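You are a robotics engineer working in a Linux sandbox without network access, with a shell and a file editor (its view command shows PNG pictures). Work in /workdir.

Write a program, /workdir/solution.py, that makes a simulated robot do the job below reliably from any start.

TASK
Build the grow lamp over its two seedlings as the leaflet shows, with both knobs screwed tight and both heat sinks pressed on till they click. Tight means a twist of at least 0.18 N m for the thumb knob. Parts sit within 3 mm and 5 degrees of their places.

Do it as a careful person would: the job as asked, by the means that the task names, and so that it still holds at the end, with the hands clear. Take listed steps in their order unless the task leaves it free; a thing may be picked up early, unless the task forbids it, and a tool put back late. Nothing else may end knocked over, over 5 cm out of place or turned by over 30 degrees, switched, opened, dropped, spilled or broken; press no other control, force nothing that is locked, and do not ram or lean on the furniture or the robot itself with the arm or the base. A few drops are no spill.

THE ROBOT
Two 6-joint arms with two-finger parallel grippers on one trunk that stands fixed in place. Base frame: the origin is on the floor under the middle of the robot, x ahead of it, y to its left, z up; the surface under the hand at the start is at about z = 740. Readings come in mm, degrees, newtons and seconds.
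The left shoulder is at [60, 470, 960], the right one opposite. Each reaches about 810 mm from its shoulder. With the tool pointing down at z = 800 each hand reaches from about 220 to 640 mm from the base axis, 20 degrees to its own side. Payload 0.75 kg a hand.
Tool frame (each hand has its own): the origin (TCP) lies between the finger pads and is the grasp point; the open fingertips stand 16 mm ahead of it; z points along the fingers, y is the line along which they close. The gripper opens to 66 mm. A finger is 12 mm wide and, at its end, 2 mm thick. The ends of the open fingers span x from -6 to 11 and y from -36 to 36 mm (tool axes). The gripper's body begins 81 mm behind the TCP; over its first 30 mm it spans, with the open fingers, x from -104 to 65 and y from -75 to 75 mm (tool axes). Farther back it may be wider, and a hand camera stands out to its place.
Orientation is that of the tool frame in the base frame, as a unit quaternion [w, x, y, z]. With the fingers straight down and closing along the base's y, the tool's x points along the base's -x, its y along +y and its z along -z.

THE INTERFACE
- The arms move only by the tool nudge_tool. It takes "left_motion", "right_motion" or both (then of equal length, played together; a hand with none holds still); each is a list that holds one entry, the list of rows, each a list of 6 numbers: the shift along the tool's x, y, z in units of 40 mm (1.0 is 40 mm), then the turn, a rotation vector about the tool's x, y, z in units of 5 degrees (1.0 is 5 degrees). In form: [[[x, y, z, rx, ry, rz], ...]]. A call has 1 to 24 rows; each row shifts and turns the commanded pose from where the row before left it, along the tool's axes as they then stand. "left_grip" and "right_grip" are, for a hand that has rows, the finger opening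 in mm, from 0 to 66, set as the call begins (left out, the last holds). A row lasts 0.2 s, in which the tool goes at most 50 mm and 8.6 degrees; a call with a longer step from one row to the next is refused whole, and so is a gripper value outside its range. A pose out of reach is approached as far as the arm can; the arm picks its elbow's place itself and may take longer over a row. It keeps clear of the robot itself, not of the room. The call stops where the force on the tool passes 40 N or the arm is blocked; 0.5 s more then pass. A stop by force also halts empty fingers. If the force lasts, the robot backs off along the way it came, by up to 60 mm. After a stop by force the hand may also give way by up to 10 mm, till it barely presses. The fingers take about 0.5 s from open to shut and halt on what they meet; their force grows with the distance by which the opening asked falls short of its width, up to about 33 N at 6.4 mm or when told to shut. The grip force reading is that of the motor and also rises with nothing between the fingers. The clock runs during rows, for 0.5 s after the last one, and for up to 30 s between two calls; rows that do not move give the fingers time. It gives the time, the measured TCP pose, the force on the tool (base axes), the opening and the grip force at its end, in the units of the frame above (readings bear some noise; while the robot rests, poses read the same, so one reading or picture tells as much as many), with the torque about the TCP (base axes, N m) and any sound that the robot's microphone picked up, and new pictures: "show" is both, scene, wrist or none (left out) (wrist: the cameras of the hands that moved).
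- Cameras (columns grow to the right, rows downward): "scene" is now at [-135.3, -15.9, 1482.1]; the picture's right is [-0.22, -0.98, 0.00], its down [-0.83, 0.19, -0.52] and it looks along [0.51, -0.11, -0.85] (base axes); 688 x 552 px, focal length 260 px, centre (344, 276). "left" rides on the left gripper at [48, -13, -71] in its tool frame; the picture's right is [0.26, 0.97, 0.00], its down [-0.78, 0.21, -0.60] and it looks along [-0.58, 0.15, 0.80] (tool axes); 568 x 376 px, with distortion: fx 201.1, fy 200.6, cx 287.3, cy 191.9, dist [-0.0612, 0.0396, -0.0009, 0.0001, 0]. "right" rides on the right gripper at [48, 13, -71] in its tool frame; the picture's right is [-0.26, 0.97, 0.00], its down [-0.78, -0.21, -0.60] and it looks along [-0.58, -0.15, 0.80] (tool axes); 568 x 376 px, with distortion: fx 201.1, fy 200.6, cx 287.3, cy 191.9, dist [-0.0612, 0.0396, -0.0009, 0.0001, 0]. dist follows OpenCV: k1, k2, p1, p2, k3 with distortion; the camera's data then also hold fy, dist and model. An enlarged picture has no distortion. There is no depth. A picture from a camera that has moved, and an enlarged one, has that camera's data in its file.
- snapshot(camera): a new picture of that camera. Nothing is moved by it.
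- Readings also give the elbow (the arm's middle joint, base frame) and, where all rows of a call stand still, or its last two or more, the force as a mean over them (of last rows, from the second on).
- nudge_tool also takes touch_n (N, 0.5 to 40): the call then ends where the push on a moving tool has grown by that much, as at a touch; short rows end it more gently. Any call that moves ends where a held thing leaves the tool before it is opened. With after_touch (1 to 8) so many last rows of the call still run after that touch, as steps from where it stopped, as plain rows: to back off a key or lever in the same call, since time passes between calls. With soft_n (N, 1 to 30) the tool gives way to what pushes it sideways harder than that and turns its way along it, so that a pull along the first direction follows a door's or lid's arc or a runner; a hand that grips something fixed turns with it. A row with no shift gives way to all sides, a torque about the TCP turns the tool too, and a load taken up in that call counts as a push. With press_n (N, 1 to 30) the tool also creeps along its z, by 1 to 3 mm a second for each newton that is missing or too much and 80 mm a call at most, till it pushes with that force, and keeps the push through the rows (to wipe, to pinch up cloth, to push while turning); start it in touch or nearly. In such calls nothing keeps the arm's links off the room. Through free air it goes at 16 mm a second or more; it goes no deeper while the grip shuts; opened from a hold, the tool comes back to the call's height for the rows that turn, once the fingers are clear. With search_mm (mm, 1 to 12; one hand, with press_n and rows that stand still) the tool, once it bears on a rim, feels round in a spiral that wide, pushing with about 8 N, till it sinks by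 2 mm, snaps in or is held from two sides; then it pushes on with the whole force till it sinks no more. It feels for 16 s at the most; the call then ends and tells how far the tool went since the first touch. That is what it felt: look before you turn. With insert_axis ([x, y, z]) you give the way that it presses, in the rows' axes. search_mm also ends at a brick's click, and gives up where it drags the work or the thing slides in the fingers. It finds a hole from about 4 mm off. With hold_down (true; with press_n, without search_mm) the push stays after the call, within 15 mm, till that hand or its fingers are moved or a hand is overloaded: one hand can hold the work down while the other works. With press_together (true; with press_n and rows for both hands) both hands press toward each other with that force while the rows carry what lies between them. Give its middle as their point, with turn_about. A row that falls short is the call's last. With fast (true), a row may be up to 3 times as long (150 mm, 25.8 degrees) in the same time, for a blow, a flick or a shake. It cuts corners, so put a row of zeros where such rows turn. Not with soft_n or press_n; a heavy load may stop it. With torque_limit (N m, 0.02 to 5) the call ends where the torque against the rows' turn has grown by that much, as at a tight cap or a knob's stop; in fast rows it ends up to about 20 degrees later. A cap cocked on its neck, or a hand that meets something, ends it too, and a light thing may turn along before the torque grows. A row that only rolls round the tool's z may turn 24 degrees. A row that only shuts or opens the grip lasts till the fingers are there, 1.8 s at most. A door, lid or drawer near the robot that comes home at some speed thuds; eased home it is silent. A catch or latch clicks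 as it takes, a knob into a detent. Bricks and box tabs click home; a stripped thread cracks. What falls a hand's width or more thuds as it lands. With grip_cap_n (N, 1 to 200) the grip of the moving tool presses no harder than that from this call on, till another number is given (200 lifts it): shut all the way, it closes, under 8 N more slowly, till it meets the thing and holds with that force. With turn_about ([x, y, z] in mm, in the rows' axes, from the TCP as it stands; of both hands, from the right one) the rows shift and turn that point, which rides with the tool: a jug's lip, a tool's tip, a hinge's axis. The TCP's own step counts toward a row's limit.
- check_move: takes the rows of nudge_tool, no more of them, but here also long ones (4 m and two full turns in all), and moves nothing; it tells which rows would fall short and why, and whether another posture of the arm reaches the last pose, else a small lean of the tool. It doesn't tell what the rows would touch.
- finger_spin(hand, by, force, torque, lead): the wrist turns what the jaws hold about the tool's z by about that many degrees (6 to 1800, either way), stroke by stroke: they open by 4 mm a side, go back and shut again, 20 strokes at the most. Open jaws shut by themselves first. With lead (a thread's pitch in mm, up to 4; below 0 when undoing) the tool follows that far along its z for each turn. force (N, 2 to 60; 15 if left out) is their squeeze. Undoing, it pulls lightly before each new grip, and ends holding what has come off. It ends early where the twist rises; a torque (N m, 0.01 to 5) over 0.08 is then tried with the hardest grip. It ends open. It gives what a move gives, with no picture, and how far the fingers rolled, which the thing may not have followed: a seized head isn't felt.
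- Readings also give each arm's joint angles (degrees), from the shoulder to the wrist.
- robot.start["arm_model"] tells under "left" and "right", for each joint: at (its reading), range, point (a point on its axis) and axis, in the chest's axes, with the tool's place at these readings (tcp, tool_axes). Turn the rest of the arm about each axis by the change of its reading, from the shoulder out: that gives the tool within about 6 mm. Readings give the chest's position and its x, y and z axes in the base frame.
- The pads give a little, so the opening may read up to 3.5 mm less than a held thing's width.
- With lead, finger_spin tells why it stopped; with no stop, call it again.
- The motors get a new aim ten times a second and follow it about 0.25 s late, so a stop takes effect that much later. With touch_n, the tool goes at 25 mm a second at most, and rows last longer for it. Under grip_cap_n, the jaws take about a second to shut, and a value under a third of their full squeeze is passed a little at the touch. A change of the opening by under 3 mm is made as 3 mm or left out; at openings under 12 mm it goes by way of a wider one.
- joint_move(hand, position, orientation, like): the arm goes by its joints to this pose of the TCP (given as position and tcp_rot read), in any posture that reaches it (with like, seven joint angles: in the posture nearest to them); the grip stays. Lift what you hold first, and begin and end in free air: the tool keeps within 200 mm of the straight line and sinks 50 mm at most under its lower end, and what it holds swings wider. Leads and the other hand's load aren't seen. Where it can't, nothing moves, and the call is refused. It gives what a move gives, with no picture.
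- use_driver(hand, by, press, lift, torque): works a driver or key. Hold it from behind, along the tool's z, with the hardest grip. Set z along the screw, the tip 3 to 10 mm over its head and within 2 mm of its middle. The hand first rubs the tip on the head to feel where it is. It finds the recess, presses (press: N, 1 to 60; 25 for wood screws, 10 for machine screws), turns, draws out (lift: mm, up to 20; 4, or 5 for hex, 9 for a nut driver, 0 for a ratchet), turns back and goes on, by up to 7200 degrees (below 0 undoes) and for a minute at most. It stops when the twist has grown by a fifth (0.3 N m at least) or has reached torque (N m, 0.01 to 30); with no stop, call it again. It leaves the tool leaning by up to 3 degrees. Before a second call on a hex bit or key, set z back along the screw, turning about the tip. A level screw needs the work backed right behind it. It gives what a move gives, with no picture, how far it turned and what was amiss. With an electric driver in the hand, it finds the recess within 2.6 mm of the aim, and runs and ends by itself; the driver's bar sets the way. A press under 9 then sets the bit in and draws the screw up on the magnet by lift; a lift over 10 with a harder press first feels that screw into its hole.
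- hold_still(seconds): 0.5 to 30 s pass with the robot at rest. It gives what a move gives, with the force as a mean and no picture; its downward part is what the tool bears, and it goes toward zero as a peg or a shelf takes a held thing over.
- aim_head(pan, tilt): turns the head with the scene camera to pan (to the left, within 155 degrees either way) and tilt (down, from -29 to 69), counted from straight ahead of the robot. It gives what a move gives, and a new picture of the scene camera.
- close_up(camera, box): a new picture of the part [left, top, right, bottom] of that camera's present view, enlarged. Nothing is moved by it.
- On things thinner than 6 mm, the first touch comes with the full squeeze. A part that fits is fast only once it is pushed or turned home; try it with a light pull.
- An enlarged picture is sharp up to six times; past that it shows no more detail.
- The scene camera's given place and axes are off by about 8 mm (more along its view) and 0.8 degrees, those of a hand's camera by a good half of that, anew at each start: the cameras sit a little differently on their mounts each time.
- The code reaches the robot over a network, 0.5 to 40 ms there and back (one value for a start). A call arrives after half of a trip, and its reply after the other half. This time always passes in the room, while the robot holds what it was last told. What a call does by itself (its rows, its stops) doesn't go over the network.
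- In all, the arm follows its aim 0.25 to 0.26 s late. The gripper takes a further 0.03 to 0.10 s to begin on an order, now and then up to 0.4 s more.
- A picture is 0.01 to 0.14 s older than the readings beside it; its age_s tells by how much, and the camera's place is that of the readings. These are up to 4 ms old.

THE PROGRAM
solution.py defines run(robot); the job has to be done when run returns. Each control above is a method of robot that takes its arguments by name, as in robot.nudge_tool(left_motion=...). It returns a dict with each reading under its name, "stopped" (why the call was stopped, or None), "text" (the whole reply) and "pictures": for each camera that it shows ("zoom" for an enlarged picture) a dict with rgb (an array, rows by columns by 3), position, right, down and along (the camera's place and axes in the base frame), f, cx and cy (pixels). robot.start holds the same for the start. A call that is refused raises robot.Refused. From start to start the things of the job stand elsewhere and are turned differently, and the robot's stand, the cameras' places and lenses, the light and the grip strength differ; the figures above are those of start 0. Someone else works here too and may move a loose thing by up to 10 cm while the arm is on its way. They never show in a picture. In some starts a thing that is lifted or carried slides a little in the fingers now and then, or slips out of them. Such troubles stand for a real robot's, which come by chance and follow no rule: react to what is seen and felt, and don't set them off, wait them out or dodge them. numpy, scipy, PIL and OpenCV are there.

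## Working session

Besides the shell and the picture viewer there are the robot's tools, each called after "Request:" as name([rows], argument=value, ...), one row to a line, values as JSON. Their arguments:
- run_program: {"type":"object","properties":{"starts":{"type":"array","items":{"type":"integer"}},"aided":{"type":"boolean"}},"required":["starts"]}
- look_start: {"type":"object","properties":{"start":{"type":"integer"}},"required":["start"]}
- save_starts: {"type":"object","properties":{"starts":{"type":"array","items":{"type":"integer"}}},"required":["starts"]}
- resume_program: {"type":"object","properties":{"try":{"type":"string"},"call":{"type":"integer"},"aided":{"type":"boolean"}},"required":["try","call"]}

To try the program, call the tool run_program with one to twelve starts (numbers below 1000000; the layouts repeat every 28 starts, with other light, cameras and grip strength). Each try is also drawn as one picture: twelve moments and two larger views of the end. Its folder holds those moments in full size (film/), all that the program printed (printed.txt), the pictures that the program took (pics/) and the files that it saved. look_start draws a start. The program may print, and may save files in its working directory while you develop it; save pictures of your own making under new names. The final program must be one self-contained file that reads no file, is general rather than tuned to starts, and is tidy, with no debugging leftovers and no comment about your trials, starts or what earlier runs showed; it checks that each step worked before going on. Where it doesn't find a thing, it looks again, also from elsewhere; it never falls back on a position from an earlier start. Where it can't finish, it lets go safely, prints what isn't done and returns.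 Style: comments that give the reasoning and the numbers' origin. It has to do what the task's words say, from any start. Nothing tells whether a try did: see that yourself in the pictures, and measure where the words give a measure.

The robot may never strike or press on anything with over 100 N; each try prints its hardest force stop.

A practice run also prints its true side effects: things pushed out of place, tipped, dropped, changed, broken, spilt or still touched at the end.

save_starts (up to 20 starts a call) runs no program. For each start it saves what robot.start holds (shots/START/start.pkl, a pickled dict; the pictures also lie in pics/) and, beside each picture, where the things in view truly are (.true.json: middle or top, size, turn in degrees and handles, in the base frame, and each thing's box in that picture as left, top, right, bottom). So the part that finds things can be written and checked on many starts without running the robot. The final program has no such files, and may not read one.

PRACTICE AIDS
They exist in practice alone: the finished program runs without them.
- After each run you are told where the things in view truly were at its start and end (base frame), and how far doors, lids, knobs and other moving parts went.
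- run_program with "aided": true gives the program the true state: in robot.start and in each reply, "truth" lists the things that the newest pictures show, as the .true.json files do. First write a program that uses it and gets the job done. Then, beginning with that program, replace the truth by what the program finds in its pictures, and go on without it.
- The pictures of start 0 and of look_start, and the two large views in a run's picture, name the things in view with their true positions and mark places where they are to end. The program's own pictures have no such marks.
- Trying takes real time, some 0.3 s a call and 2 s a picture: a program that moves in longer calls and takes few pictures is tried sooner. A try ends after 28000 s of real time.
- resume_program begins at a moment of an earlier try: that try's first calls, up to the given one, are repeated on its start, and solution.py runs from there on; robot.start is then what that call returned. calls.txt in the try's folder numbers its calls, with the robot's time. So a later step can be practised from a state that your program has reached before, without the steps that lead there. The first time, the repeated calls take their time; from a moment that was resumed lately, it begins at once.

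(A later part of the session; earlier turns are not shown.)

```bash
cd /workdir; cat src/50_plan.py; cat dev/wrap.py; cat build.sh
```

```text
# ---------------------------------------------------------------- planning grips

LEANS = range(0, 55, 5)  # beyond 50 degrees the hand's camera meets the table
SMALL = (POST, POT, KNOB, SHADE, MODULE, SINK)


class Place:
    """Where a part goes: a point in the frame of the thing that carries it (none: a spot on the table).

    depth is how far the part travels from first meeting its carrier till it is seated, and over how much
    higher it must be to come in sideways. It is turned like its carrier, or like the thing given as guide.
    """

    def __init__(self, carrier, at, depth=0.0, over=0.0, yaw=0.0, guide=None):
        self.carrier, self.at, self.depth, self.yaw = carrier, np.array(at, float), depth, yaw
        self.clear, self.guide, self.marks = depth + over, guide or carrier, [carrier] if carrier else []

    @property
    def pose(self):
        if not self.carrier:
            return upright(self.at, self.yaw)
        return upright(apply(self.carrier.pose, self.at), yaw_of(self.guide.pose))

    def focus(self, mark):
        """The point of that mark that matters for this place."""
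        return raised(self.pose, self.depth)[:3, 3]


class Studs(Place):
    """The bar's place, given by the tips of the two studs."""

    def __init__(self, posts):
        super().__init__(posts[0], (0, 0, 0), POST_TOP - SHOULDER)
        self.marks = posts

    @property
    def pose(self):
        a, b = (self.focus(post) for post in self.marks)
        way = (a - b) / norm(a - b)
        # The camera looks along the bar, and its error along its sight grows with the square of the distance.
        middle = np.average([a - STUD * way, b + STUD * way], 0, [post.seen_from ** -4 for post in self.marks])
        return upright(middle - self.depth * UP, np.degrees(np.arctan2(way[1], way[0])))

    def focus(self, mark):
        return apply(mark.pose, (0, 0, POST_TOP))


def cheapest(options):
    """The option with the least first entry, or one that costs infinitely much."""
    return min(options, key=lambda option: option[0], default=(np.inf,))


def in_way(points, thing, margin=9.0):
    """Whether any of the points comes within that margin of a small part."""
    near = norm(points[:, :2] - thing.at[:2], axis=1) < thing.kind.radius + margin
    return (points[near, 2] < thing.at[2] + thing.kind.height + 3).any()


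class Planner(Surveyor):
    """Chooses arm and grip for each move of a part. Costs are in rough units of risk."""

    def strain(self, arm, tool, gap, ground, rise):
        """The cost of having the hand at this pose and rising from it; infinite if that can't be done."""
        slack = arm.slack(tool)
        if min(slack, arm.slack(raised(tool, rise))) < ground.spare / 2:
            return np.inf
        q = arm.angles(tool)
        near, wide = ground.headroom(self.body(arm, q, gap, load=False))
        return 2 * (wide < 0) + 2 * max(0, 1 - slack / 16) + abs(q[5]) / 120 + abs(q[3]) / 40 if near > 0 else np.inf

    def grips(self, arm, kind, m, ground, rise=0, headings=None, leans=LEANS):
        """The cost of each grip (heading, lean, offset) that is possible on a part at m."""
        # More than 60 mm off its middle the bar may swing in a weak grip: a last resort, never planned ahead.
        last_resort = np.inf if ground.spare else 10
        costs = {(heading, lean, offset): abs(lean) / 15 + (offset / 25 if offset <= 60 else last_resort)
                 + self.strain(arm, kind.stance(m) @ kind.grip(heading, lean, offset), kind.opening, ground,
                               max(rise, kind.hover))
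                 for heading, lean, offset in itertools.product(headings or kind.headings, leans, kind.offsets)}
        return {grip: cost for grip, cost in costs.items() if cost < np.inf}

    def best_grip(self, kind, m, ground):
        """The best grip of either arm on a part at m: cost, arm, grip."""
        return cheapest((cost, arm, grip) for arm in self.arms
                        for grip, cost in self.grips(arm, kind, m, ground).items())

    def strokes(self, arm, knob, place):
        """The grips on a knob at its place that can be turned clockwise by 45 degrees or more: cost, grip, how far."""
        m = place.pose
        costs = self.grips(arm, KNOB, m, self.ground(knob), place.clear + 20)
        for (heading, lean, offset), cost in costs.items():
            roll, span = arm.angles(m @ KNOB.grip(heading, lean))[5], 0
            while span < 270 and ((heading - span - 15) % 360, lean, offset) in costs:
                roll, before = arm.angles(m @ KNOB.grip(heading - span - 15, lean))[5], roll
                if abs(roll - before) > 90:
                    break
                span += 15
            if span >= 45:
                yield cost + lean / 8, (heading, lean, offset), span

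    def endings(self, arm, thing, place):
        """The cost of each grip with which the thing can be put in that place."""
        if thing.kind is KNOB:
            return {grip: cost for cost, grip, _ in self.strokes(arm, thing, place)}
        return self.grips(arm, thing.kind, place.pose, self.ground(thing), place.clear + 20)

    @staticmethod
    def pair(kind, first, second):
        """The cheapest two grips that are the same on the part, up to its symmetry: cost, first, second."""
        best = {}
        for grip in sorted(second, key=second.get, reverse=True):
            best[grip[0] % kind.symmetry if kind.keyed else 0, *grip[1:]] = grip
        pairs = [(grip, best.get((grip[0] % kind.symmetry if kind.keyed else 0, *grip[1:]))) for grip in first]
        return min([(first[a] + second[b], a, b) for a, b in pairs if b], default=(np.inf, None, None))

    def lamp(self):
        """Stand-ins for the tall parts of the finished lamp: pots and posts, then what the posts carry."""
        top = PLATE + SHOULDER
        parts = ((POT, HOLE, PLATE + 2.5), (POST, STUD, PLATE), (BAR, 0, top), (KNOB, STUD, top + BAR_TOP),
                 (SINK, HOLE, top + 25))
        return [Thing(kind, self.base.pose @ pose((side * x, 0, z))) for kind, x, z in parts for side in (-1, 1)]

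    def spots(self, thing, taboo=np.zeros((0, 3))):
        """Bare spots for a part to wait on, clear of the taboo points; the middle, which both arms reach, first."""
        bare = self.table & (self.ground(thing).tops < TABLE + 1)
        bare[tuple(cells_of(taboo[taboo[:, 2] < TABLE + thing.kind.height + 15]).T)] = False
        points = grid((220, 560), (-380, 380), pitch=20)
        room = CELL * ndimage.distance_transform_edt(bare)[tuple(cells_of(points).T)] - thing.kind.proper.radius
        found = []
        for i in np.argsort(np.abs(points[:, 1]) + points[:, 0] - 4 * np.minimum(room, 35)):
            if room[i] > 15 and all(norm(points[i] - other) > 45 for other in found):
                found.append(points[i])
        return [(*point, TABLE) for point in found[:10]]

    def layovers(self, thing, starts, spots):
        """The ways to set the thing down on these spots: cost, arm, grip, spot, grip there; and the grips there."""
        kind, ground = thing.kind, self.ground(thing)
        for spot in spots:
            there = {arm: self.grips(arm, kind, pose(spot), ground, headings=range(0, 360, 15)) for arm in self.arms}
            for yaw in range(0, kind.symmetry if kind.keyed else 1, 15):
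                turned = {arm: {((heading - yaw) % 360, *rest): cost for (heading, *rest), cost in there[arm].items()
                                if (heading - yaw) % 360 in kind.headings} for arm in self.arms}
                for arm in starts:
                    cost, a, b = self.pair(kind, starts[arm], turned[arm])
                    yield (cost, arm, a, Place(None, spot, yaw=yaw), b), turned

    def plan(self, thing, place):
        """The cheapest next move of the thing towards its place: cost, arm, grip, where to, grip there."""
        kind, ground = thing.kind, self.ground(thing)
        starts = {arm: self.grips(arm, kind, thing.pose, ground) for arm in self.arms}
        ends = {arm: self.endings(arm, thing, place) for arm in self.arms}
        pairs = {arm: self.pair(kind, starts[arm], ends[arm]) for arm in self.arms}
        moves = [(cost, arm, a, place, b) for arm, (cost, a, b) in pairs.items()]
        # Setting a part down on the way costs time and is one more chance for a slip.
        least = 6 + sum(min((cost for arm in self.arms for cost in side[arm].values()), default=np.inf)
                        for side in (starts, ends))
        if kind in SMALL and cheapest(moves)[0] > least + 2:
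            for (cost, *move), there in self.layovers(thing, starts, self.spots(thing)):
                moves.append((cost + 6 + min(self.pair(kind, there[arm], ends[arm])[0] for arm in self.arms), *move))
        return cheapest(moves)

    def plan_aside(self, thing, starts, taboo=np.zeros((0, 3))):
        """The cheapest move of the thing to a spot from which it can be taken even when the lamp stands."""
        spots, later = self.spots(thing, taboo), self.ground(thing, coming=self.lamp())
        ease = {spot: self.best_grip(thing.kind, pose(spot), later)[0] for spot in spots}
        return cheapest((cost + ease[tuple(spot.at)], arm, a, spot, b)
                        for (cost, arm, a, spot, b), _ in self.layovers(thing, starts, spots))

    def tipping_grips(self, arm, kind, m, ground):
        """The cost of each grip on a lying part at m that is leant far enough to give it a quarter turn."""
        def leant_enough(heading, lean, _):
            tool = kind.tipping(heading, lean) @ kind.grip(heading, lean)
            return tilt_of(tool) > 127 and apply(tool, BODY)[:, 2].min() > 3

        costs = self.grips(arm, kind, m, ground, leans=(-50, -45, -40, -35, -25, 25, 35, 40, 45, 50))
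        return {grip: cost for grip, cost in costs.items()
                if (not kind.keyed or grip[0] == 180 * (grip[1] > 0)) and leant_enough(*grip)}

    def plan_righting(self, thing):
        """The cheapest move of a lying part towards upright: cost, arm, grip, next kind, change of frame, spot.

        Where no hand can lean over it the right way, it is first laid down turned.
        """
        kind, ground = thing.kind, self.ground(thing)
        bare = self.table & (ground.wide < TABLE + 1)
        for goal in (kind.next, kind):
            spots = [Place(None, spot, yaw=yaw) for spot in self.spots(thing) for yaw in range(0, 360, 20)
                     if bare[tuple(cells_of(apply(upright(spot, yaw), goal.shape.hull)).T)].all()]
            onward = {spot: min([np.inf if goal is kind else 12] + [
                cost for arm in self.arms if goal is not kind.proper
                for cost in self.tipping_grips(arm, goal, spot.pose, ground).values()]) for spot in spots}
            moves = []
            for arm in self.arms:
                starts = (self.grips if goal is kind else self.tipping_grips)(arm, kind, thing.pose, ground)
                # What can be done with the part afterwards depends on the lean alone.
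                by_lean = {grip[1]: grip for grip in sorted(starts, key=starts.get, reverse=True)}
                for grip, spot in itertools.product(by_lean.values(), spots):
                    change = np.eye(4) if goal is kind else kind.tipping(*grip[:2])
                    cost = self.strain(arm, spot.pose @ change @ kind.grip(*grip), goal.opening, ground, goal.hover)
                    moves.append((starts[grip] + cost + onward[spot], arm, grip, goal, change, spot))
            if cheapest(moves)[0] < np.inf:
                break
        return cheapest(moves)

    def drags(self, bar, ground):
        """Ways to pull the bar along with shut fingers in a big hole: cost, arm, tool poses, end pose, swept points."""
        def strain(arm, tool):
            return self.strain(arm, tool, 0, ground, BAR.hover)

        rim = BAR.shape.solids[0].hull[::4]
        for arm, side in itertools.product(self.arms, (-1, 1)):
            hole = (side * HOLE, 0, 0)
            over = pose(apply(bar.pose, hole) + 2.5 * UP)
            hooks = sorted(((lean / 15 + strain(arm, over @ BAR.grip(heading, lean)), heading, lean)
                            for heading in range(0, 360, 15) for lean in LEANS))[:3]
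            for (cost, heading, lean), way in itertools.product(hooks, np.radians(range(0, 360, 20))):
                step = 10 * np.array([np.cos(way), np.sin(way), 0])
                # The fingers cross the hole's play, about one step, before they bear on its wall.
                m, tools, swept = bar.pose, [shifted(over @ BAR.grip(heading, lean), i * step) for i in (0, 1)], []
                while cost < np.inf and len(tools) < 16 and step @ (arm.shoulder - m[:3, 3]) > 0:
                    # A rod that rubs on the table turns as if it had a radius of gyration of a third of its length.
                    spin = np.cross(m[:3, :3] @ hole, step)[2] / (HOLE ** 2 + 88 ** 2)
                    m = shifted(swivel(apply(m, hole), np.degrees(spin)) @ m, step)
                    tools = tools + [shifted(tools[-1], step)]
                    if ground.headroom(apply(m, rim) + 2 * UP)[0] < 0 or strain(arm, tools[-1]) > 9:
                        break
                    swept = swept + [apply(m, rim), self.body(arm, arm.angles(tools[-1]), 0)]
                    if len(tools) % 2:
                        yield cost + len(tools) / 10, arm, tools, m, np.vstack(swept)

    def plan_room(self, thing, coming=(), gone=()):
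        """How to get at a thing that no grip reaches: cost, parts to set aside, points to keep clear, drag.

        coming will stand there by the time that it is taken, and gone will be gone.
        """
        kind, movable = thing.kind, [other for other in self.loose(*SMALL) if other is not thing]
        then, options = self.ground(thing, *movable, coming=coming), []
        drags = self.drags(thing, self.ground(thing, *movable)) if kind is BAR and thing.at[2] < TABLE + 10 else ()
        for effort, puller, tools, m, swept in [(0, None, None, thing.pose, np.zeros((0, 3))), *drags]:
            crossed = {other for other in movable if in_way(swept, other)}
            for arm in [puller] if puller else self.arms:
                for grip, cost in self.grips(arm, kind, m, then).items():
                    body = self.body(arm, arm.angles(kind.stance(m) @ kind.grip(*grip)), kind.opening)
                    aside = crossed | {other for other in movable if other not in gone and in_way(body, other)}
                    if aside or puller:
                        options.append((effort + cost + 3 * len(aside), aside, np.vstack([swept, body]),
                                        puller and (puller, tools)))
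        return cheapest(options)


# ================================================================ development wrapper
import sys, pickle, time, base64, zlib, traceback, functools
np.set_printoptions(precision=2, suppress=True, linewidth=220)
KINDS={k.name:k for k in (BASE,SAUCER,BAR,POST,POT,SHADE,MODULE,KNOB,SINK,HOLDER)}
KINDS.update({'%s/%d'%(k.name,round(tilt_of(f.shape.frame))):f for k in list(KINDS.values()) for f in k.falls})
KEY={k:n for n,k in KINDS.items()}
NAMES={'lamp base':BASE,'pot saucer':SAUCER,'lamp bar':BAR,'square post':POST,'seedling pot':POT,'lamp shade':SHADE,'light module':MODULE,'thumb knob':KNOB,'heat sink':SINK,'post holder':HOLDER}
class DEV: out=None; n=0; t=0; depth=0; fits=[]; g=None; done=[]; log=[]; last=None; truth=None; pics=0
def P(*a): print('%4d %5.0f '%(DEV.n,DEV.t)+'  '*DEV.depth+' '.join(map(str,a)),file=DEV.out,flush=True)
def v6(m): return np.r_[m[:3,3],turn_of(m[:3,:3])]
def kname(shape): return next((n for n,k in KINDS.items() if k.shape is shape),'?')
def brief(x):
    if isinstance(x,Arm): return x.name[0].upper()
    if isinstance(x,Thing): return '%s%s'%(KEY[x.kind],x.at.round().astype(int))
    if isinstance(x,Kind): return KEY.get(x,x.name)
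    if isinstance(x,Place): return ('place' if x.carrier else 'spot')+str(x.pose[:3,3].round().astype(int))
    if isinstance(x,np.ndarray) and x.shape==(4,4): return str(x[:3,3].round(1))
    if isinstance(x,(tuple,list)): return '('+','.join(map(brief,x))+')'
    if isinstance(x,float): return '%.2f'%x
    return str(x)
def traced(cls,name,inline=False):
    f=getattr(cls,name)
    @functools.wraps(f)
    def w(self,*a,**k):
        if not inline: P(name,*map(brief,a))
        DEV.depth+=1
        try: r=f(self,*a,**k)
        except Trouble as e:
            if not hasattr(e,'told'): e.told=1; P('TROUBLE',e)
            raise
        finally: DEV.depth-=1
        if inline: P(name,*map(brief,a),'->',brief(r))
        elif r is False: P('-> False')
        return r
    setattr(cls,name,w)
_call=Rig.call
def call(self,name,**k):
    DEV.n+=1; r=_call(self,name,**k)
    if 'time' in r: DEV.t=r['time']
    if 'left_position' in r: DEV.last=r
    DEV.log.append((name,k,{a:b for a,b in r.items() if a not in('pictures','truth')},[(a.q.copy(),a.aim) for a in self.arms]))
    extra=[l for l in r.get('text','').split('\n') if re.search('heard|reach',l) and 'none' not in l.lower()]
    if r.get('stopped') or extra: P('!!',name,r.get('stopped'),extra)
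    return r
Rig.call=call
_fit=fit
def fit(views,shape,start,freedom,spans=(2.5,1.5,1.,.7),others=(),prior=None,frame=np.eye(4)):
    r=_fit(views,shape,start,freedom,spans,others,prior,frame); ref=getattr(DEV,'ref',None); ref=start if ref is None else ref
    i=len(DEV.fits); v=views[0]
    if hasattr(v,'tool'):
        P('fit#%d %s %.2f'%(i,kname(shape),r[1]),r[0][:3,3],'yaw %.1f tilt %.1f'%(yaw_of(r[0]),tilt_of(r[0])),'d',v6(inv(ref@frame)@r[0]@frame).round(1))
        DEV.fits.append(dict(n=DEV.n,png=cv2.imencode('.png',v.rgb)[1],blocked=cv2.imencode('.png',v.blocked)[1],f=v.f,middle=v.middle,camera=v.camera,tool=v.tool,kind=kname(shape),ref=ref,start=start,args=getattr(DEV,'args',None),freedom=freedom,others=[(kname(s),m) for s,m in others],frame=frame,result=r))
    return r
_locate=locate
def locate(views,shape,m,extent,*a,**k):
    DEV.ref=m; DEV.args=extent
    try: return _locate(views,shape,m,extent,*a,**k)
    finally: DEV.ref=DEV.args=None
_line,_glide,_grip=Arm.line,Arm.glide,Arm.grip
def rt(arm,e,at):
    u=at[:2]-arm.shoulder[:2]; u=u/norm(u); return np.array([e[:2]@u,e[1]*u[0]-e[0]*u[1],e[2]]).round(1)
def line(self,goal,*a,**k):
    r=_line(self,goal,*a,**k); p=self.hold[:3,3] if self.load else np.zeros(3)
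    if VERBOSE: P('line z%.1f'%goal[2,3],'err',rt(self,apply(self.tool,p)-apply(goal,p),goal[:3,3]),turn_of(self.tool[:3,:3]@goal[:3,:3].T).round(1),'F',DEV.last[self.name+'_force'],self.gap)
    return r
def glide(self,goal,point=(0,0,0),*a,**k):
    n=DEV.n; r=_glide(self,goal,point,*a,**k)
    if VERBOSE: P('glide %d'%(DEV.n-n),'err',rt(self,apply(self.tool,point)-apply(goal,point),goal[:3,3]),turn_of(self.tool[:3,:3]@goal[:3,:3].T).round(1))
    return r
def grip(self,*a,**k):
    r=_grip(self,*a,**k)
    if VERBOSE: P('grip',a,r,DEV.last[self.name+'_finger_force'])
    return r
Arm.line,Arm.glide,Arm.grip=line,glide,grip
for n_ in TRACED:
    if hasattr(Builder,n_): traced(Builder,n_)
for n_ in ('plan','sits','tap','plan_righting'): traced(Builder,n_,True)
def state(g):
    return dict(n=DEV.n,things=[{**t.__dict__,'kind':KEY[t.kind]} for t in g.things],done=list(DEV.done),
        rig={k:v for k,v in g.__dict__.items() if k not in('robot','arms','things','base','active','fallen','phantoms','sought') and not callable(v)},
        arms=[{**{k:v for k,v in a.__dict__.items() if k!='rig'},'lens':{**a.lens,'rgb':0*a.lens['rgb']},'load':g.things.index(a.load) if a.load else None} for a in g.arms])
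def checkpoint(g,tag):
    open('cp_%s.bin'%tag,'wb').write(zlib.compress(pickle.dumps(state(g)))); P('CHECKPOINT',tag,'call',DEV.n)
def restore(robot,s):
    g=Builder.__new__(Builder); g.robot=robot; g.__dict__.update(s['rig']); g.things=[]; g.arms=[]
    for d in s['things']:
        t=Thing.__new__(Thing); t.__dict__.update(d); t.kind=KINDS[d['kind']]; g.things.append(t)
    for d in s['arms']:
        a=Arm.__new__(Arm); a.__dict__.update(d); a.rig=g; a.load=None if d['load'] is None else g.things[d['load']]; g.arms.append(a)
    g.base=g.all(BASE)[0]; g.active=g.arms[0]; DEV.n=s['n']; DEV.replay=list(s['done']); DEV.done=list(s['done']); DEV.last=robot.start
    return g
_mount=Builder.mount
def mount(self,kind,*a,**k):
    if getattr(DEV,'replay',None): return self.things[DEV.replay.pop(0)]
    if len(DEV.done)>=STOP_AFTER: raise StopIteration
    t=_mount(self,kind,*a,**k); DEV.done.append(self.things.index(t)); checkpoint(self,len(DEV.done)); return t
Builder.mount=mount
def true_of(name,at):
    T=[t for t in DEV.last.get('truth') or [] if name in t['name']]
    t=min(T,key=lambda t:norm(np.array(t['centre'][:2])-at[:2]),default=None)
    return t and (t['centre'],t['yaw'],t['tilt'])
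def report(a,tag):
    r=DEV.last; P(tag,'tool',a.tool[:3,3],'yaw %.1f'%yaw_of(a.tool),'gap',a.gap,r[a.name+'_finger_force'],'F',r[a.name+'_force'],'T',r[a.name+'_torque'])
def said(r): P('TEXT',[l for l in r['text'].split('\n') if not re.match(r'(left|right|chest|head|time|truth)',l)])
def true_things(g):
    r=g.call('snapshot',camera='scene'); return r.get('truth') or []
def run(robot):
    DEV.out=open('out.txt','w'); DEV.n=0; DEV.fits=[]; DEV.done=[]; DEV.log=[]; DEV.depth=0; DEV.replay=None; t0=time.process_time()
    try:
        if STATE: g=restore(robot,pickle.loads(zlib.decompress(base64.b64decode(STATE))))
        else:
            g=Builder(robot); begin(g); checkpoint(g,0)
        DEV.g=g; experiment(g)
    except StopIteration: pass
    except Exception as e:
        P('END',traceback.format_exc() if not isinstance(e,Trouble) else e); print('FAILED',repr(e))
    finally:
        P('cpu %.0f'%(time.process_time()-t0)); pickle.dump(DEV.fits,open('fits.pkl','wb')); pickle.dump(DEV.log,open('log.pkl','wb')); DEV.out.close()
def begin(g):
    g.prepare(); P('base',v6(g.base.pose))
    for a in g.arms: P(a.name,a.zero,v6(a.mount@inv(a.nominal_mount)))
    cv2.imwrite('clutter.png',np.dstack([g.clutter-TABLE,g.ground().tops-TABLE,60*g.table]).clip(0,255).astype(np.uint8)[::-1,::-1])
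_take=Builder.take_stock
def take_stock(self,outlook):
    old=list(self.things); _take(self,outlook); DEV.pics+=1; v=outlook.view
    pickle.dump(dict(rgb=cv2.imencode('.png',v.rgb)[1],blocked=cv2.imencode('.png',v.blocked)[1],f=v.f,middle=v.middle,camera=v.camera,things=[(KEY[t.kind],t.pose,t.fitted,t in old) for t in self.things]),open('stock_%d.pkl'%DEV.pics,'wb'))
    P('stock#%d'%DEV.pics,'gone',brief([t for t in old if t not in self.things]),'new',brief([t for t in self.things if t not in old]),'missing',brief(self.missing()))
Builder.take_stock=take_stock
_align=Builder.align_head
def align_head(self,v,seen):
    _align(self,v,seen); pickle.dump(dict(rgb=cv2.imencode('.png',v.rgb)[1],blocked=cv2.imencode('.png',v.blocked)[1],f=v.f,middle=v.middle,camera=v.camera),open('first.pkl','wb'))
Builder.align_head=align_head
_sits=Builder.sits
def sits(self,arm,thing,place):
    r=_sits(self,arm,thing,place); miss=inv(place.pose)@thing.pose
    P('  miss',miss[:3,3].round(1),'tilt %.1f yaw %.1f'%(tilt_of(miss),wrap(yaw_of(miss),thing.kind.symmetry or 1)),'true',true_of(next(k for k,v in NAMES.items() if v is thing.kind.proper),thing.at)); return r
Builder.sits=sits
_follow=Arm.follow
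def follow(self,path,pace=30.,learn=.6,**k):
    r=_follow(self,path,pace,learn,**k); f=sys._getframe(1)
    if f.f_code.co_name=='press': report(self,'  push %d'%f.f_locals['force'])
    if f.f_code.co_name=='stroke' and not learn:
        L=f.f_locals; P('  piece %d of %d'%(L['angle']+L['step'],L['knob'].turned+L['step']),'twist %.2f'%(10.4*self.sign*np.radians(self.plan-self.q)[5]),'T %.2f'%DEV.last[self.name+'_torque'][2],'err',(self.tool-self.true_pose(self.plan))[:3,3].round(1),self.gap)
    return r
Arm.follow=follow
def experiment(g):
    try: g.build()
    finally: g.withdraw(); P('doubts',g.doubts); print('doubts',g.doubts,'fitted',sum(t.fitted for t in g.things))
#!/bin/bash
# build.sh [final] | [-s checkpoint.bin] [-n stop_after] [-q] [extra.py]
cd /workdir
if [ "$1" = final ]; then cat src/*.py > solution.py; exit; fi
S=""; N=99; V=True; X=""
while [ $# -gt 0 ]; do case $1 in -s) S=$(base64 -w0 $2); python3 -c "import pickle,zlib;print('resume at call',pickle.loads(zlib.decompress(open('$2','rb').read()))['n'])"; shift;; -n) N=$2; shift;; -q) V=False;; *) X=$1;; esac; shift; done
{ cat src/*.py; echo; echo "STATE='$S'; STOP_AFTER=$N; VERBOSE=$V; TRACED='mount pick put let_go calibrate screw stroke press straighten drag make_room set_aside open_up recover survey find_lamp move_lamp forget'.split()"; cat dev/wrap.py $X; } > solution.py
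python3 -c "exec(open('solution.py').read())"
```

```bash
cd /workdir; grep -h -A1 "sits . heat" runs/0{3,4}*_start*/out.txt | grep miss | awk '{for(i=1;i<=NF;i++) if($i=="yaw") printf "%s ", $(i+1)}' | tr ' ' '\n' | sort -g | awk '{a[NR]=$1} END{print NR, a[1],a[2],a[3],a[int(NR/2)],a[NR-2],a[NR-1],a[NR]}'; echo; grep -A1 "sits.*False" runs/0{3,4}*_start*/out.txt | cut -c1-210; echo; for f in runs/0{3,4}*_start*/out.txt; do awk -v f=$f '/straighten/{s=1} s&&/let_go/{print f, $0}' $f; done | head; cat src/15_parts.py | sed -n 1,186p
```

```text
138 -3.0 -3.0 -2.6 -0.1 2.4 3.4 5.2

runs/031_start42/out.txt: 336   528 sits R knob[344  65 742] spot[340  60 740] -> False
runs/031_start42/out.txt- 336   528   miss [4.2 5.1 1.5] tilt 0.2 yaw -0.7 true None
--
runs/031_start58/out.txt: 160   275   sits L pot[344 -42 739] spot[340 -40 740] -> False
runs/031_start58/out.txt- 160   275     miss [ 3.8 -1.5 -0.8] tilt 0.2 yaw 0.3 true None
--
runs/036_start69/out.txt: 800  1335   sits R heat sink[ 445 -121  920] place[ 444 -122  919] -> False
runs/036_start69/out.txt- 800  1335     miss [ 0.5 -1.1  0.6] tilt 0.3 yaw 5.2 true None
--
runs/036_start70/out.txt:  89   162     sits L post[315   6 742] spot[320   0 740] -> False
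runs/036_start70/out.txt-  89   162       miss [-0.9  7.6  1.5] tilt 0.6 yaw 0.6 true None
--
runs/036_start72/out.txt: 194   327     sits R heat sink[316 -83 739] spot[320 -80 740] -> False
runs/036_start72/out.txt- 194   327       miss [ 1.7  4.8 -0.6] tilt 0.3 yaw -0.2 true None
--
runs/036_start73/out.txt: 270   410   sits L post[455 -95 754] place[456 -96 755] -> False
runs/036_start73/out.txt- 270   410     miss [ 1.4  0.2 -0.5] tilt 0.4 yaw 4.5 true None
--
runs/036_start74/out.txt: 222   348   sits R post[444 -97 756] place[444 -99 755] -> False
runs/036_start74/out.txt- 222   348     miss [1.5 0.2 1.4] tilt 0.5 yaw 4.3 true None
--
runs/036_start75/out.txt: 238   398   sits L post[ 282 -184  740] spot[ 280 -180  740] -> False
runs/036_start75/out.txt- 238   398     miss [ 0.8 -4.6 -0.4] tilt 0.2 yaw 0.7 true None
--
runs/036_start76/out.txt: 315   503 sits R knob[343  63 739] spot[340  60 740] -> False
runs/036_start76/out.txt- 315   503   miss [ 2.9  3.3 -0.7] tilt 0.3 yaw -16.9 true None
--
runs/037_start83/out.txt: 162   262   sits L pot[385  -1 741] spot[380   0 740] -> False
runs/037_start83/out.txt- 162   262     miss [ 5.4 -1.4  1.2] tilt 0.6 yaw 0.3 true ([386.0, 0.0, 780.0], 157.0, 0)
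--
runs/037_start83/out.txt: 256   410   sits L post[426 -60 742] spot[420 -60 740] -> False
runs/037_start83/out.txt- 256   410     miss [ 5.5 -3.4  2.4] tilt 0.7 yaw 1.7 true ([424.0, -59.0, 822.0], -149.0, 0)
--
runs/039_start81/out.txt: 334   636   sits L pot[ 301 -146  740] spot[ 300 -140  740] -> False
runs/039_start81/out.txt- 334   636     miss [ 0.8 -5.9 -0.2] tilt 0.3 yaw -0.0 true ([301.0, -146.0, 780.0], -33.0, 0)
--
runs/040_start94/out.txt: 170   279   sits L post[344 -61 744] spot[340 -60 740] -> False
runs/040_start94/out.txt- 170   279     miss [ 2.5 -3.1  3.5] tilt 0.6 yaw -1.5 true None
--
runs/044_start100/out.txt: 267   413   sits L post[456 -63 758] place[453 -60 756] -> False
runs/044_start100/out.txt- 267   413     miss [-3.1 -2.8  2.5] tilt 2.4 yaw 6.9 true None
--
runs/044_start104/out.txt: 200   326   sits L post[337   3 742] spot[340   0 740] -> False
runs/044_start104/out.txt- 200   326     miss [0.6 4.3 1.7] tilt 0.4 yaw -2.5 true None
--
runs/044_start107/out.txt: 136   235   sits L pot[448 -15 762] place[451 -15 758] -> False
runs/044_start107/out.txt- 136   235     miss [0.4 2.9 4. ] tilt 0.9 yaw 0.3 true None
--
runs/044_start98/out.txt:  89   166     sits L post[323 -45 745] spot[320 -40 740] -> False
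runs/044_start98/out.txt-  89   166       miss [-0.2 -6.   5.1] tilt 1.4 yaw 3.1 true None

runs/030_start53/out.txt  870  1438   let_go R heat sink
runs/030_start53/out.txt  886  1455   let_go R heat sink
runs/031_start40/out.txt  964  1563   let_go L heat sink
runs/031_start48/out.txt  909  1522   let_go R heat sink
runs/035_start57/out.txt  796  1328   let_go L heat sink
runs/044_start104/out.txt  823  1376   let_go L heat sink
runs/044_start108/out.txt  842  1403   let_go L heat sink


# ---------------------------------------------------------------- the parts (sizes measured in close-ups)

HOLE, STUD = 52.0, 118.0  # from the lamp's middle to its big holes and to its posts
PLATE, SHOULDER, POST_TOP, BAR_TOP = 14.5, 140.0, 164.0, 14.0


class Kind:
    """A sort of part: its shape, and how it is gripped.

    symmetry is the turn that leaves it looking the same (0: round); keyed says that its turn counts at its
    place. tip is the lowest height on it that the fingertips may go to; headings and offsets list the grips.
    bulk is a solid that takes room but is not fitted in pictures. fill is how much of the part's picture must
    have its colour; thread how far it has to be screwed down.
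    Any part may slide 10 mm in the fingers and still be held, and one that is gripped low by slide mm more.
    """

    def __init__(self, name, shape, symmetry=0, keyed=False, width=0.0, tip=0.0, headings=range(0, 360, 15),
                 offsets=(0,), force=200, bulk=None, fill=0.5, thread=0.0, slide=0.0):
        self.name, self.shape, self.symmetry, self.keyed = name, shape, symmetry, keyed
        self.width, self.tip, self.headings, self.offsets, self.force = width, tip, headings, offsets, force
        self.bulk = [apply(shape.frame, solid.hull) for solid in shape.solids + ((bulk,) if bulk else ())]
        self.extra, self.falls = bulk, []  # falls: the kinds that stand for this one lying or upturned
        # For one of those: the upright kind, the kind after a quarter turn, and the grip's place along its x.
        self.proper, self.next, self.waist = self, None, 0.0
        self.height = max(hull[:, 2].max() for hull in self.bulk)
        self.radius = norm(shape.hull[:, :2], axis=1).max()
        self.fill, self.thread, self.slide = fill, thread, slide
        self.opening = min(66.0, width + 20)
        self.hover = self.height - tip + 12  # how far above the grip the open fingers are clear of it
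        self.per_mm = np.degrees(1 / max(shape.high[0], 25))  # the turn that moves its ends by 1 mm
        self.surround = 35 if name == "bar" else shape.high[0] * 1.25 + 15  # how much round its place is looked at

    def grip(self, heading, lean, offset=0.0):
        """The tool's pose in the part's frame. The pads bear 9 mm ahead of the TCP and end 16 mm ahead of it."""
        c, s = np.cos(np.radians(lean)), np.sin(np.radians(lean))
        return (upright((self.waist, 0, 0), heading)
                @ tool_pose((-offset - 9 * s, 0, self.tip + 16 * c + 6 * abs(s)), 0, lean))

    def stance(self, m):
        """The pose by which a part seen at m is gripped: a tilt of a few degrees is more likely an error of sight."""
        pivot = pose((self.waist, 0, self.tip))
        return m if tilt_of(m) > 4 else standing(m @ pivot) @ inv(pivot)

    def may_lie(self, tilt, level, width):
        """Add a way in which the part comes to rest after a fall, tipped by tilt towards its x, as a kind of its own.

        It is then gripped at that level of its axis, where it has that width.
        """
        frame = pose(by=(0, tilt, 0)) @ pose((0, 0, -self.shape.high[2] / 2))
        frame = raised(frame, -apply(frame, self.shape.hull)[:, 2].min())
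        waist, _, height = apply(frame, (0, 0, level))
        sideways = tilt < 180
        kind = Kind(self.name, Shape(*self.shape.solids, frame=frame), 360 * sideways, sideways, width,
                    max(height - 9, 2.5), range(0, 360, 180 if sideways else 15), force=self.force, bulk=self.extra,
                    fill=self.fill)
        # A quarter turn stands a lying part up, and lays an upturned one on its side.
        kind.proper, kind.waist, kind.next = self, waist, self if sideways else self.falls[0]
        self.falls.append(kind)

    def tipping(self, heading, lean):
        """This lying kind's frame within that of the next, once the hand has swung from that lean to the other side."""
        return self.next.shape.frame @ inv(self.shape.frame) @ upright((0, 0, 0), 180 * (lean > 0) - heading)


BASE = Kind("base", Shape(
    Solid(WHITE, [(0, 0), (3.6, 0), (6, 2.4, .4), (6, PLATE - 2.4, .4), (3.6, PLATE, .4), (0, PLATE)],
          core=(130, 44), spacing=6),
    Solid(WHITE, [(5.8, 14), (9, 14), (9, 20.5, .2, .2), (5.8, 20.5, .2, .3)], core=(90, 33), spacing=6),
    *[Solid(BLACK, [(10.3, 10), (14.3, 10), (14.3, PLATE, 1, 1, 1), (14.3, 38, 1, .5), (12.3, 38, 0, .3),
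                    (10.3, 36, 0, .3)], (x, 0), (0, 0)) for x in (-STUD, STUD)]), 180)

SAUCER = Kind("saucer", Shape(
    Solid(GREEN, [(0, 0), (7.3, 0), (8, 1, 1), (8, 12.2, 1), (7.2, 13, 1), (5.3, 13, 0, .3), (5.3, 2.5), (0, 2.5)],
          core=(87, 30), spacing=4),
    *[Solid(GREEN, [(21.4, 2.5, 0, .2), (24, 2.5, 0, .2), (24, 12.5, .7, .7), (21.4, 12.5, .7, .7)], (x, 0))
      for x in (-HOLE, HOLE)],
    Solid(GREEN, [(0, 2.5), (6, 2.5), (6, 33.3, .4, .3), (0, 34)], core=(0, 9.5))),
    180, True, width=12, tip=14, headings=(90, 270))

# Only the pot is fitted in pictures, but its leaves take room. It is thin plastic, so the grip is capped.
POT = Kind("pot", Shape(
    Solid(CLAY, [(0, 0), (20.1, 0, 1, 0, 1), (24.3, 38.5), (26.2, 38.5, 1, .3, 1), (26.2, 50.5, 1, .5),
                 (24.1, 50.5, 0, 1), (24.1, 46), (0, 46)])),
    width=52.4, tip=33, force=15, fill=0.12, bulk=Solid(GREEN, [(0, 50), (30, 50), (30, 80), (0, 80)]))

POST = Kind("post", Shape(
    Solid(STEEL, [(0, 0), (9.7, .3, 1, .5), (10, 1, 0, 0, .5), (10, SHOULDER - 1), (9.7, SHOULDER - .3, 1, .5),
                  (9, SHOULDER), (0, SHOULDER)], core=(0, 0), bevel=0.28),
    Solid(STEEL, [(0, SHOULDER), (3.9, SHOULDER, 0, 0, .5), (3.9, 162, .3, 0, .5), (2.95, POST_TOP, 1, .5),
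                  (0, POST_TOP)], spacing=1.2)),
    90, True, width=20, tip=105, headings=(0, 90, 180, 270), slide=22)

HOLDER = Kind("post holder", Shape(
    Solid(WOOD, [(0, 0), (5, 0, 1), (5, 10, 1, .3), (0, 10)], core=(17, 53), spacing=4),
    *[Solid(WOOD, [(11.7, 9), (16.7, 9, 0, 0, .5), (16.7, 28, .5, .5), (11.7, 28, 0, .7)], (0, y), (0, 0))
      for y in (-33, 33)]), 180, fill=0.3)

BAR_BORES = [(sign * x, 0, r) for sign in (-1, 1) for x, r in ((HOLE, 18.2), (STUD, 4.2))]
BAR = Kind("bar", Shape(
    Solid(WHITE, [(0, 0), (5, 0, .7, 0, .5), (5, BAR_TOP, .7, .3), (0, BAR_TOP)], core=(129, 21), spacing=5),
    *[Solid(WHITE, [(r, 0, .3, .3), (r + 2, 0), (r + 2, BAR_TOP), (r, BAR_TOP, 1, 1)], (x, y), spacing=1 + r / 12)
      for x, y, r in BAR_BORES], bores=BAR_BORES),
    180, True, width=52, tip=1.5, headings=(0, 180), offsets=(0, 30, 60, 90))

KNOB = Kind("knob", Shape(
    Solid(BLACK, [(4.2, 0, 0, .7), (9, 0, 1, .5, 1), (9, 15), (4.2, 15)], spacing=1.5),
    Solid(BLACK, [(0, 13.5), (13.8, 13.5, 1, .2), (13.8, 24.8, 1, .2), (12.6, 26, 1, .2), (0, 26)],
          spacing=1.2, lobes=0.7)),
    45, width=28.5, tip=11, thread=7)

SHADE = Kind("shade", Shape(
    Solid(BLACK, [(14, 0, 0, .5), (16.4, 0, 1), (17.9, 1.5, 1, 0, 1), (17.9, 26), (23, 26, 1, .2, 1), (23, 37, 1, .4),
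                  (20, 37, 0, .2, 1), (20, 42.5, 1, .2), (18.5, 44, 1, .4), (14.5, 44, 0, .3), (13.3, 42.8, 0, .3),
                  (13.3, 36), (8.8, 36, .5, .3), (8.8, 26, .5, .3)])),
    width=46, tip=27.5)

MODULE = Kind("light module", Shape(
    Solid(PINK, [(0, 0), (12, 0, 1), (13, 1, 1, 0, 1), (13, 17, 1, .2), (12, 18, 1, .2), (9, 18, 0, 1),
                 (6, 18, 0, 1), (3, 18, 0, 1), (0, 18)], spacing=2)),
    width=26, tip=9)

SINK = Kind("heat sink", Shape(
    Solid(BLUE, [(0, 17), (20.4, 17, 0, .5), (20.4, 0, .5, 1), (24, 0, 1, .5, 1), (24, 22, 1, .3), (0, 22)]),
    *[Solid(BLUE, [(0, 21), (1, 21, 0, 0, .3), (1, 31, .7, .4), (0, 31)], (6 * i, 0), (0, half - 1), spacing=3.5)
      for i, half in enumerate((14, 19.7, 22.6, 23.6, 22.6, 19.7, 14), -3)]),
    180, True, width=48, tip=4, slide=15)

# The tilts follow from the edges on which each profile can rest.
POT.may_lie(81, 44, 52.4)
POST.may_lie(90, 105, 20)
SHADE.may_lie(78.3, 31.5, 46)
SHADE.may_lie(180, 12, 35.8)
KNOB.may_lie(90, 19.5, 28.5)
KNOB.may_lie(68, 19.5, 28.5)
KNOB.may_lie(180, 6, 18)
MODULE.may_lie(90, 12, 26)
MODULE.may_lie(180, 9, 26)
SINK.may_lie(90, 14, 48)
SINK.may_lie(180, 11, 48)

# The shut fingertips press on top of the fins, across them so that they can't wedge between two.
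FINS = Kind("heat sink", SINK.shape, width=-20, tip=31,
            headings=[h % 360 for h in range(-45, 226, 15) if not 45 < h < 135])

# Sections of one finger: z, x from and to, y from and to (outwards from its pad); tool axes.
FINGER = [(17, -6.5, 7.5, 0, 3), (-25, -17, 19, 1.5, 20), (-50, -24, 26, 3, 29), (-64, -28, 30, 4, 31)]


def finger_sections(gap, side):
    return np.array([[(x, side * (gap / 2 + y), z) for x in (x0, x1) for y in (y0, y1)]
                     for z, x0, x1, y0, y1 in FINGER], float)


def grid(*spans, pitch=14.0):
    """Points that fill a box."""
    return np.array(list(itertools.product(*[np.linspace(a, b, int(np.ceil((b - a) / pitch)) + 1) for a, b in spans])))


# The gripper behind its fingers, with some room to spare: finger rail, camera bracket, camera, motor.
BODY = np.vstack([grid((-36, 36), (-80, 80), (-74, -74)), grid((-24, 24), (-80, 80), (-112, -112)),
                  grid((-109, -36), (-48, 48), (-76, -76)), grid((-109, -109), (-48, 48), (-140, -90)),
                  grid((40, 70), (-36, 36), (-60, -60)), grid((72, 72), (-36, 36), (-115, -74)),
                  grid((45, 45), (-42, 42), (-225, -120))])


def gripper_points(gap):
    """The fingers' last 6 mm are left out: they go close to the table, whose height is known only that well."""
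    corners = np.array([finger_sections(gap, side) for side in (-1, 1)])
    fingers = np.linspace(corners[:, :-1], corners[:, 1:], 4).reshape(-1, 3)
    return np.vstack([np.minimum(fingers, (np.inf, np.inf, 10)), BODY])


class Thing:
    """A part as last seen."""

    def __init__(self, kind, m):
        self.kind, self.pose = kind, m
        self.measured = self.fitted = False  # seen by a hand's camera; built in
        self.seen_from = 1000.0  # the camera's distance when it was last measured as a place for another part
        self.turned, self.twists = 0, []  # how far a knob has been screwed, and the twists felt on the way

    @property
    def at(self):
        return self.pose[:3, 3]
```

```bash
cd /workdir; grep -n "def " src/40_rig.py; sed -n '/def call/,/def masked/p' src/40_rig.py | head -120; cat dev/e_drop.py dev/e_mod.py
```

```text
9:def cells_of(points):
13:def disc(radius):
23:    def __init__(self, clutter, things, spare=0.0):
32:    def headroom(self, points):
37:    def rest(self, kind, m):
50:    def __init__(self, robot):
56:    def call(self, name, **arguments):
70:    def all(self, kind):
73:    def loose(self, *kinds):
76:    def fitted_at(self, kind, m):
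80:    def ground(self, *without, coming=()):
87:    def body(self, arm, q, gap, load=True):
96:    def route(self, arm, goal):
100:        def aloft(m, height):
106:        def climb(m, height):
114:        def headroom(path):
139:    def travel(self, arm, goal):
151:    def park(self, arm):
159:    def view(self, arm, points, margin=6.0):
178:    def masked(self, view, arm, tool):
186:    def others(self, thing):
193:    def vantages(self, arm, target, count, distances):
212:    def calibrate(self, base):
219:        def misfit(guess):
229:        def measure(arm, view, doubts):
246:        def look_round(arm, distances):
    def call(self, name, **arguments):
        """Use one of the robot's controls, and take in its readings."""
        try:
            reply = getattr(self.robot, name)(**arguments)
        except self.robot.Refused as refusal:
            raise Trouble(f"{name} was refused: {refusal}") from None
        if "left_position" in reply:
            self.snapped |= bool(re.search("snap|click", str(reply.get("heard"))))
            for arm in self.arms:
                arm.read(reply)
                if arm.load:
                    arm.load.pose = arm.tool @ arm.hold
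        return reply

    def all(self, kind):
        return [thing for thing in self.things if thing.kind.proper is kind]

    def loose(self, *kinds):
        return [thing for thing in self.things if thing.kind in kinds and not thing.fitted]

    def fitted_at(self, kind, m):
        """The built-in part of this kind that is straight over or under m, if there is one."""
        return next((thing for thing in self.all(kind) if thing.fitted and norm((thing.pose - m)[:2, 3]) < HOLE), None)

    def ground(self, *without, coming=()):
        without += tuple(arm.load for arm in self.arms)
        things = [thing for thing in self.things if thing not in without] + list(coming)
        return Ground(self.clutter, things, 5 * bool(coming))

    # ------------------------------------------------------------ moving

    def body(self, arm, q, gap, load=True):
        """Points on the hand, its load and the forearm at these joint angles."""
        joints, _, tool = arm.chain(q + arm.zero)
        forearm = np.linspace(joints[3], joints[2], 14)[:, None] + grid((-36, 36), (-36, 36), (-42, -42), pitch=18)
        points = [apply(tool, gripper_points(gap)), forearm.reshape(-1, 3)]
        if load and arm.load:
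            points.append(apply(tool @ arm.hold, arm.load.kind.shape.hull[::3]) - arm.load.kind.slide * UP)
        return np.vstack(points)

    def route(self, arm, goal):
        """Joint angles along a way to the goal: up, across as low as is safe, and down."""
        ground, ends = self.ground(), (arm.tool, goal)

        def aloft(m, height):
            m = raised(m, max(0, height - m[2, 3]))
            x, y, z = m[:3, 3] - HAND * m[:3, 2] - arm.shoulder
            excess = max(0, 1 - np.sqrt(STRETCH ** 2 - z ** 2) / np.hypot(x, y))
            return shifted(m, (-excess * x, -excess * y, 0))

        def climb(m, height):
            """Straight up from m; where the wrist would run out of its range, it stays as it is."""
            path = [arm.angles(m)]
            for z in np.linspace(m[2, 3], height, 9)[1:]:
                q = arm.angles(aloft(m, z))
                path.append(q if arm.slack(arm.true_pose(q)) > -2 else np.r_[q[:3], path[-1][3:]])
            return path

        def headroom(path):
            return np.min([(*ground.headroom(points), points[:, 2].min())
                           for points in (self.body(arm, q, max(arm.gap, arm.opening)) for q in path)], axis=0)

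        # Long moves stay above the small loose parts, wherever they may have got to.
        tallest = max([0] + [thing.kind.height for thing in self.loose(POT, SHADE, SINK) if thing is not arm.load])
        floor = TABLE + (max(tallest, 30) + 15) * (norm((goal - ends[0])[:2, 3]) > 70)
        allowed = min(0, *(headroom([arm.angles(m)])[0] for m in ends)) - 1
        lowest = min(m[2, 3] for m in ends)
        # A way round in front of the lamp is taken only if it saves much height.
        for _, height, detour in sorted((height + 90 * detour, height, detour) for detour in (0, 1)
                                        for height in np.arange(lowest, 1160, 15)):
            up, down = (climb(m, height) for m in ends)
            marks = [up[-1], down[-1]]
            if detour:
                middle = arm.true_pose(np.mean(marks, axis=0))
                middle[0, 3] = self.base.at[0] - 160
                marks.insert(1, arm.angles(aloft(middle, height)))
            across = [q for a, b in zip(marks, marks[1:])
                      for q in np.linspace(a, b, int(np.abs((b - a) * (1, 1, 1, .4, .4, .25)).max() / 1.5) + 2)]
            if all(wide > 12 and low > floor for _, wide, low in (headroom([q]) for q in across)) and \
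                    headroom(up + down)[0] > allowed and all(arm.slack(arm.true_pose(q)) > -2 for q in marks):
                return up + across + down[::-1]
        raise Trouble(f"the {arm.name} arm finds no free way")

    def travel(self, arm, goal):
        """Bring this arm to the goal, with the other one parked."""
        self.active = arm
        for other in self.arms:
            if other is not arm:
                self.park(other)
        stop = arm.follow(self.route(arm, goal), 35)
        if stop:
            raise Trouble(f"the {arm.name} arm was stopped on its way: {stop}")
        if span_of(arm.tool, goal) > 6:
            arm.line(goal)

    def park(self, arm):
        """Out of the other arm's way and out of the head camera's sight of the parts."""
        spot = tool_pose((250, -arm.sign * 480, 1030))
        if norm(arm.tool[:3, 3] - spot[:3, 3]) > 30:
            arm.follow(self.route(arm, spot), 40)

    # ------------------------------------------------------------ looking with a hand's camera

    def view(self, arm, points, margin=6.0):
        """An enlarged picture of these points and margin mm round them, with the fingers masked."""
        lens = arm.lens
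        size = np.array(lens["rgb"].shape[1::-1])
        seen = apply(inv(arm.tool @ arm.mount), points)
        depth = np.maximum(seen[:, 2:], 20)
        low, high = (np.clip((lens["cx"], lens["cy"]) + lens["f"] * (seen[:, :2] + sign * margin) / depth, 0, size)
                     for sign in (-1, 1))
        low, high = low.min(0), high.max(0)
        half = size / 2 * max(1 / 6, *((high - low) / size))
        middle = np.clip((low + high) / 2, half, size - half)
        picture = self.call("close_up", camera=arm.name, box=[*map(float, middle - half), *map(float, middle + half)])
        picture = picture["pictures"]["zoom"]
        # The joints creep a little after a move, so their angles are taken from the picture's own data.
        q = arm.solve(camera_pose(picture) @ inv(arm.nominal_mount))
        view = self.masked(View(picture, arm.true_pose(q) @ arm.mount), arm, arm.true_pose(q))
        view.q = q
# forced drops early in a carry, as the natural ones come; run aided so that the log shows where the part truly landed
DROP={SAUCER:.5,POT:1,POST:1,BAR:1}; UNTIL=6
_carry,_send,_recover=Builder.carry,Arm.send,Builder.recover
class D: armed=None; count={}; rng=None; last=None
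def carry(self,thing,arm,grip,place,end):
    key=(thing.kind,len(DEV.done)); D.rng=D.rng or np.random.default_rng(int(self.base.at[0]*1000))
    D.armed=(key,thing) if key not in D.count and D.rng.random()<DROP.get(thing.kind,0) else None
    if not D.armed: D.count[key]=0
    try: return _carry(self,thing,arm,grip,place,end)
    finally: D.armed=None
Builder.carry=carry
def send(self,aims,**k):
    if D.armed and self.load is D.armed[1] and len(aims)>9 and 'travel' in [sys._getframe(i).f_code.co_name for i in (2,3)]:
        D.count[D.armed[0]]=1; D.armed=None; n=int(D.rng.integers(5,min(10,len(aims)-2))); load=self.load
        _send(self,aims[:n],**k); self.load=None; self.opening=min(66.,self.gap+10); at=load.at.copy()
        _send(self,aims[n:n+2],**k); self.grip(0,rows=4); self.load=load; self.plan=self.q; self.correct(0)
        self.way=0*self.way; self.follow([self.q],None,0) if not self.lost_load() else None
        P('DROPPED',load.kind.name,at.round()); D.last=load.kind
        raise Trouble('forced drop')
    return _send(self,aims,**k)
Arm.send=send
def recover(self):
    _recover(self)
    if D.last:
        name=next(k for k,v in NAMES.items() if v is D.last); D.last=None
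        P('LANDED',[(x['centre'],x['tilt']) for x in true_things(self) if x['name']==name],'thinks',brief(self.all(NAMES[name])))
Builder.recover=recover
def fasten(self,place): raise StopIteration
Builder.fasten=fasten
def experiment(g):
    global STOP_AFTER
    STOP_AFTER=UNTIL
    try: g.build()
    finally: print('drops',sum(D.count.values()),'mounted',len(DEV.done))
def experiment(g):
    try:
        shades=g.all(SHADE); bar=g.all(BAR)[0]
        mod=max(g.all(MODULE),key=lambda t:t.at[1]); old=mod.pose.copy()
        cost,arm,grip=g.best_grip(MODULE,mod.pose,g.ground(mod))
        while not g.pick(arm,mod,grip): pass
        g.travel(arm,tool_pose((420,230,900)))
        arm.load=None; mod.pose=old; first=[1]
        def step(*a):
            if first: first.pop(); arm.grip(46,rows=6)
            return g.cap(*a)
        seats=[Place(s,(0,0,37),7) for s in shades]
        for s in shades:
            sink=g.persist(step,Place(s,(0,0,37),7,over=11,guide=bar),seats)
            if not g.snapped: g.persist(g.press,sink)
    finally: g.withdraw(); P('doubts',g.doubts); print('doubts',g.doubts,'fitted',sum(t.fitted for t in g.things))
```

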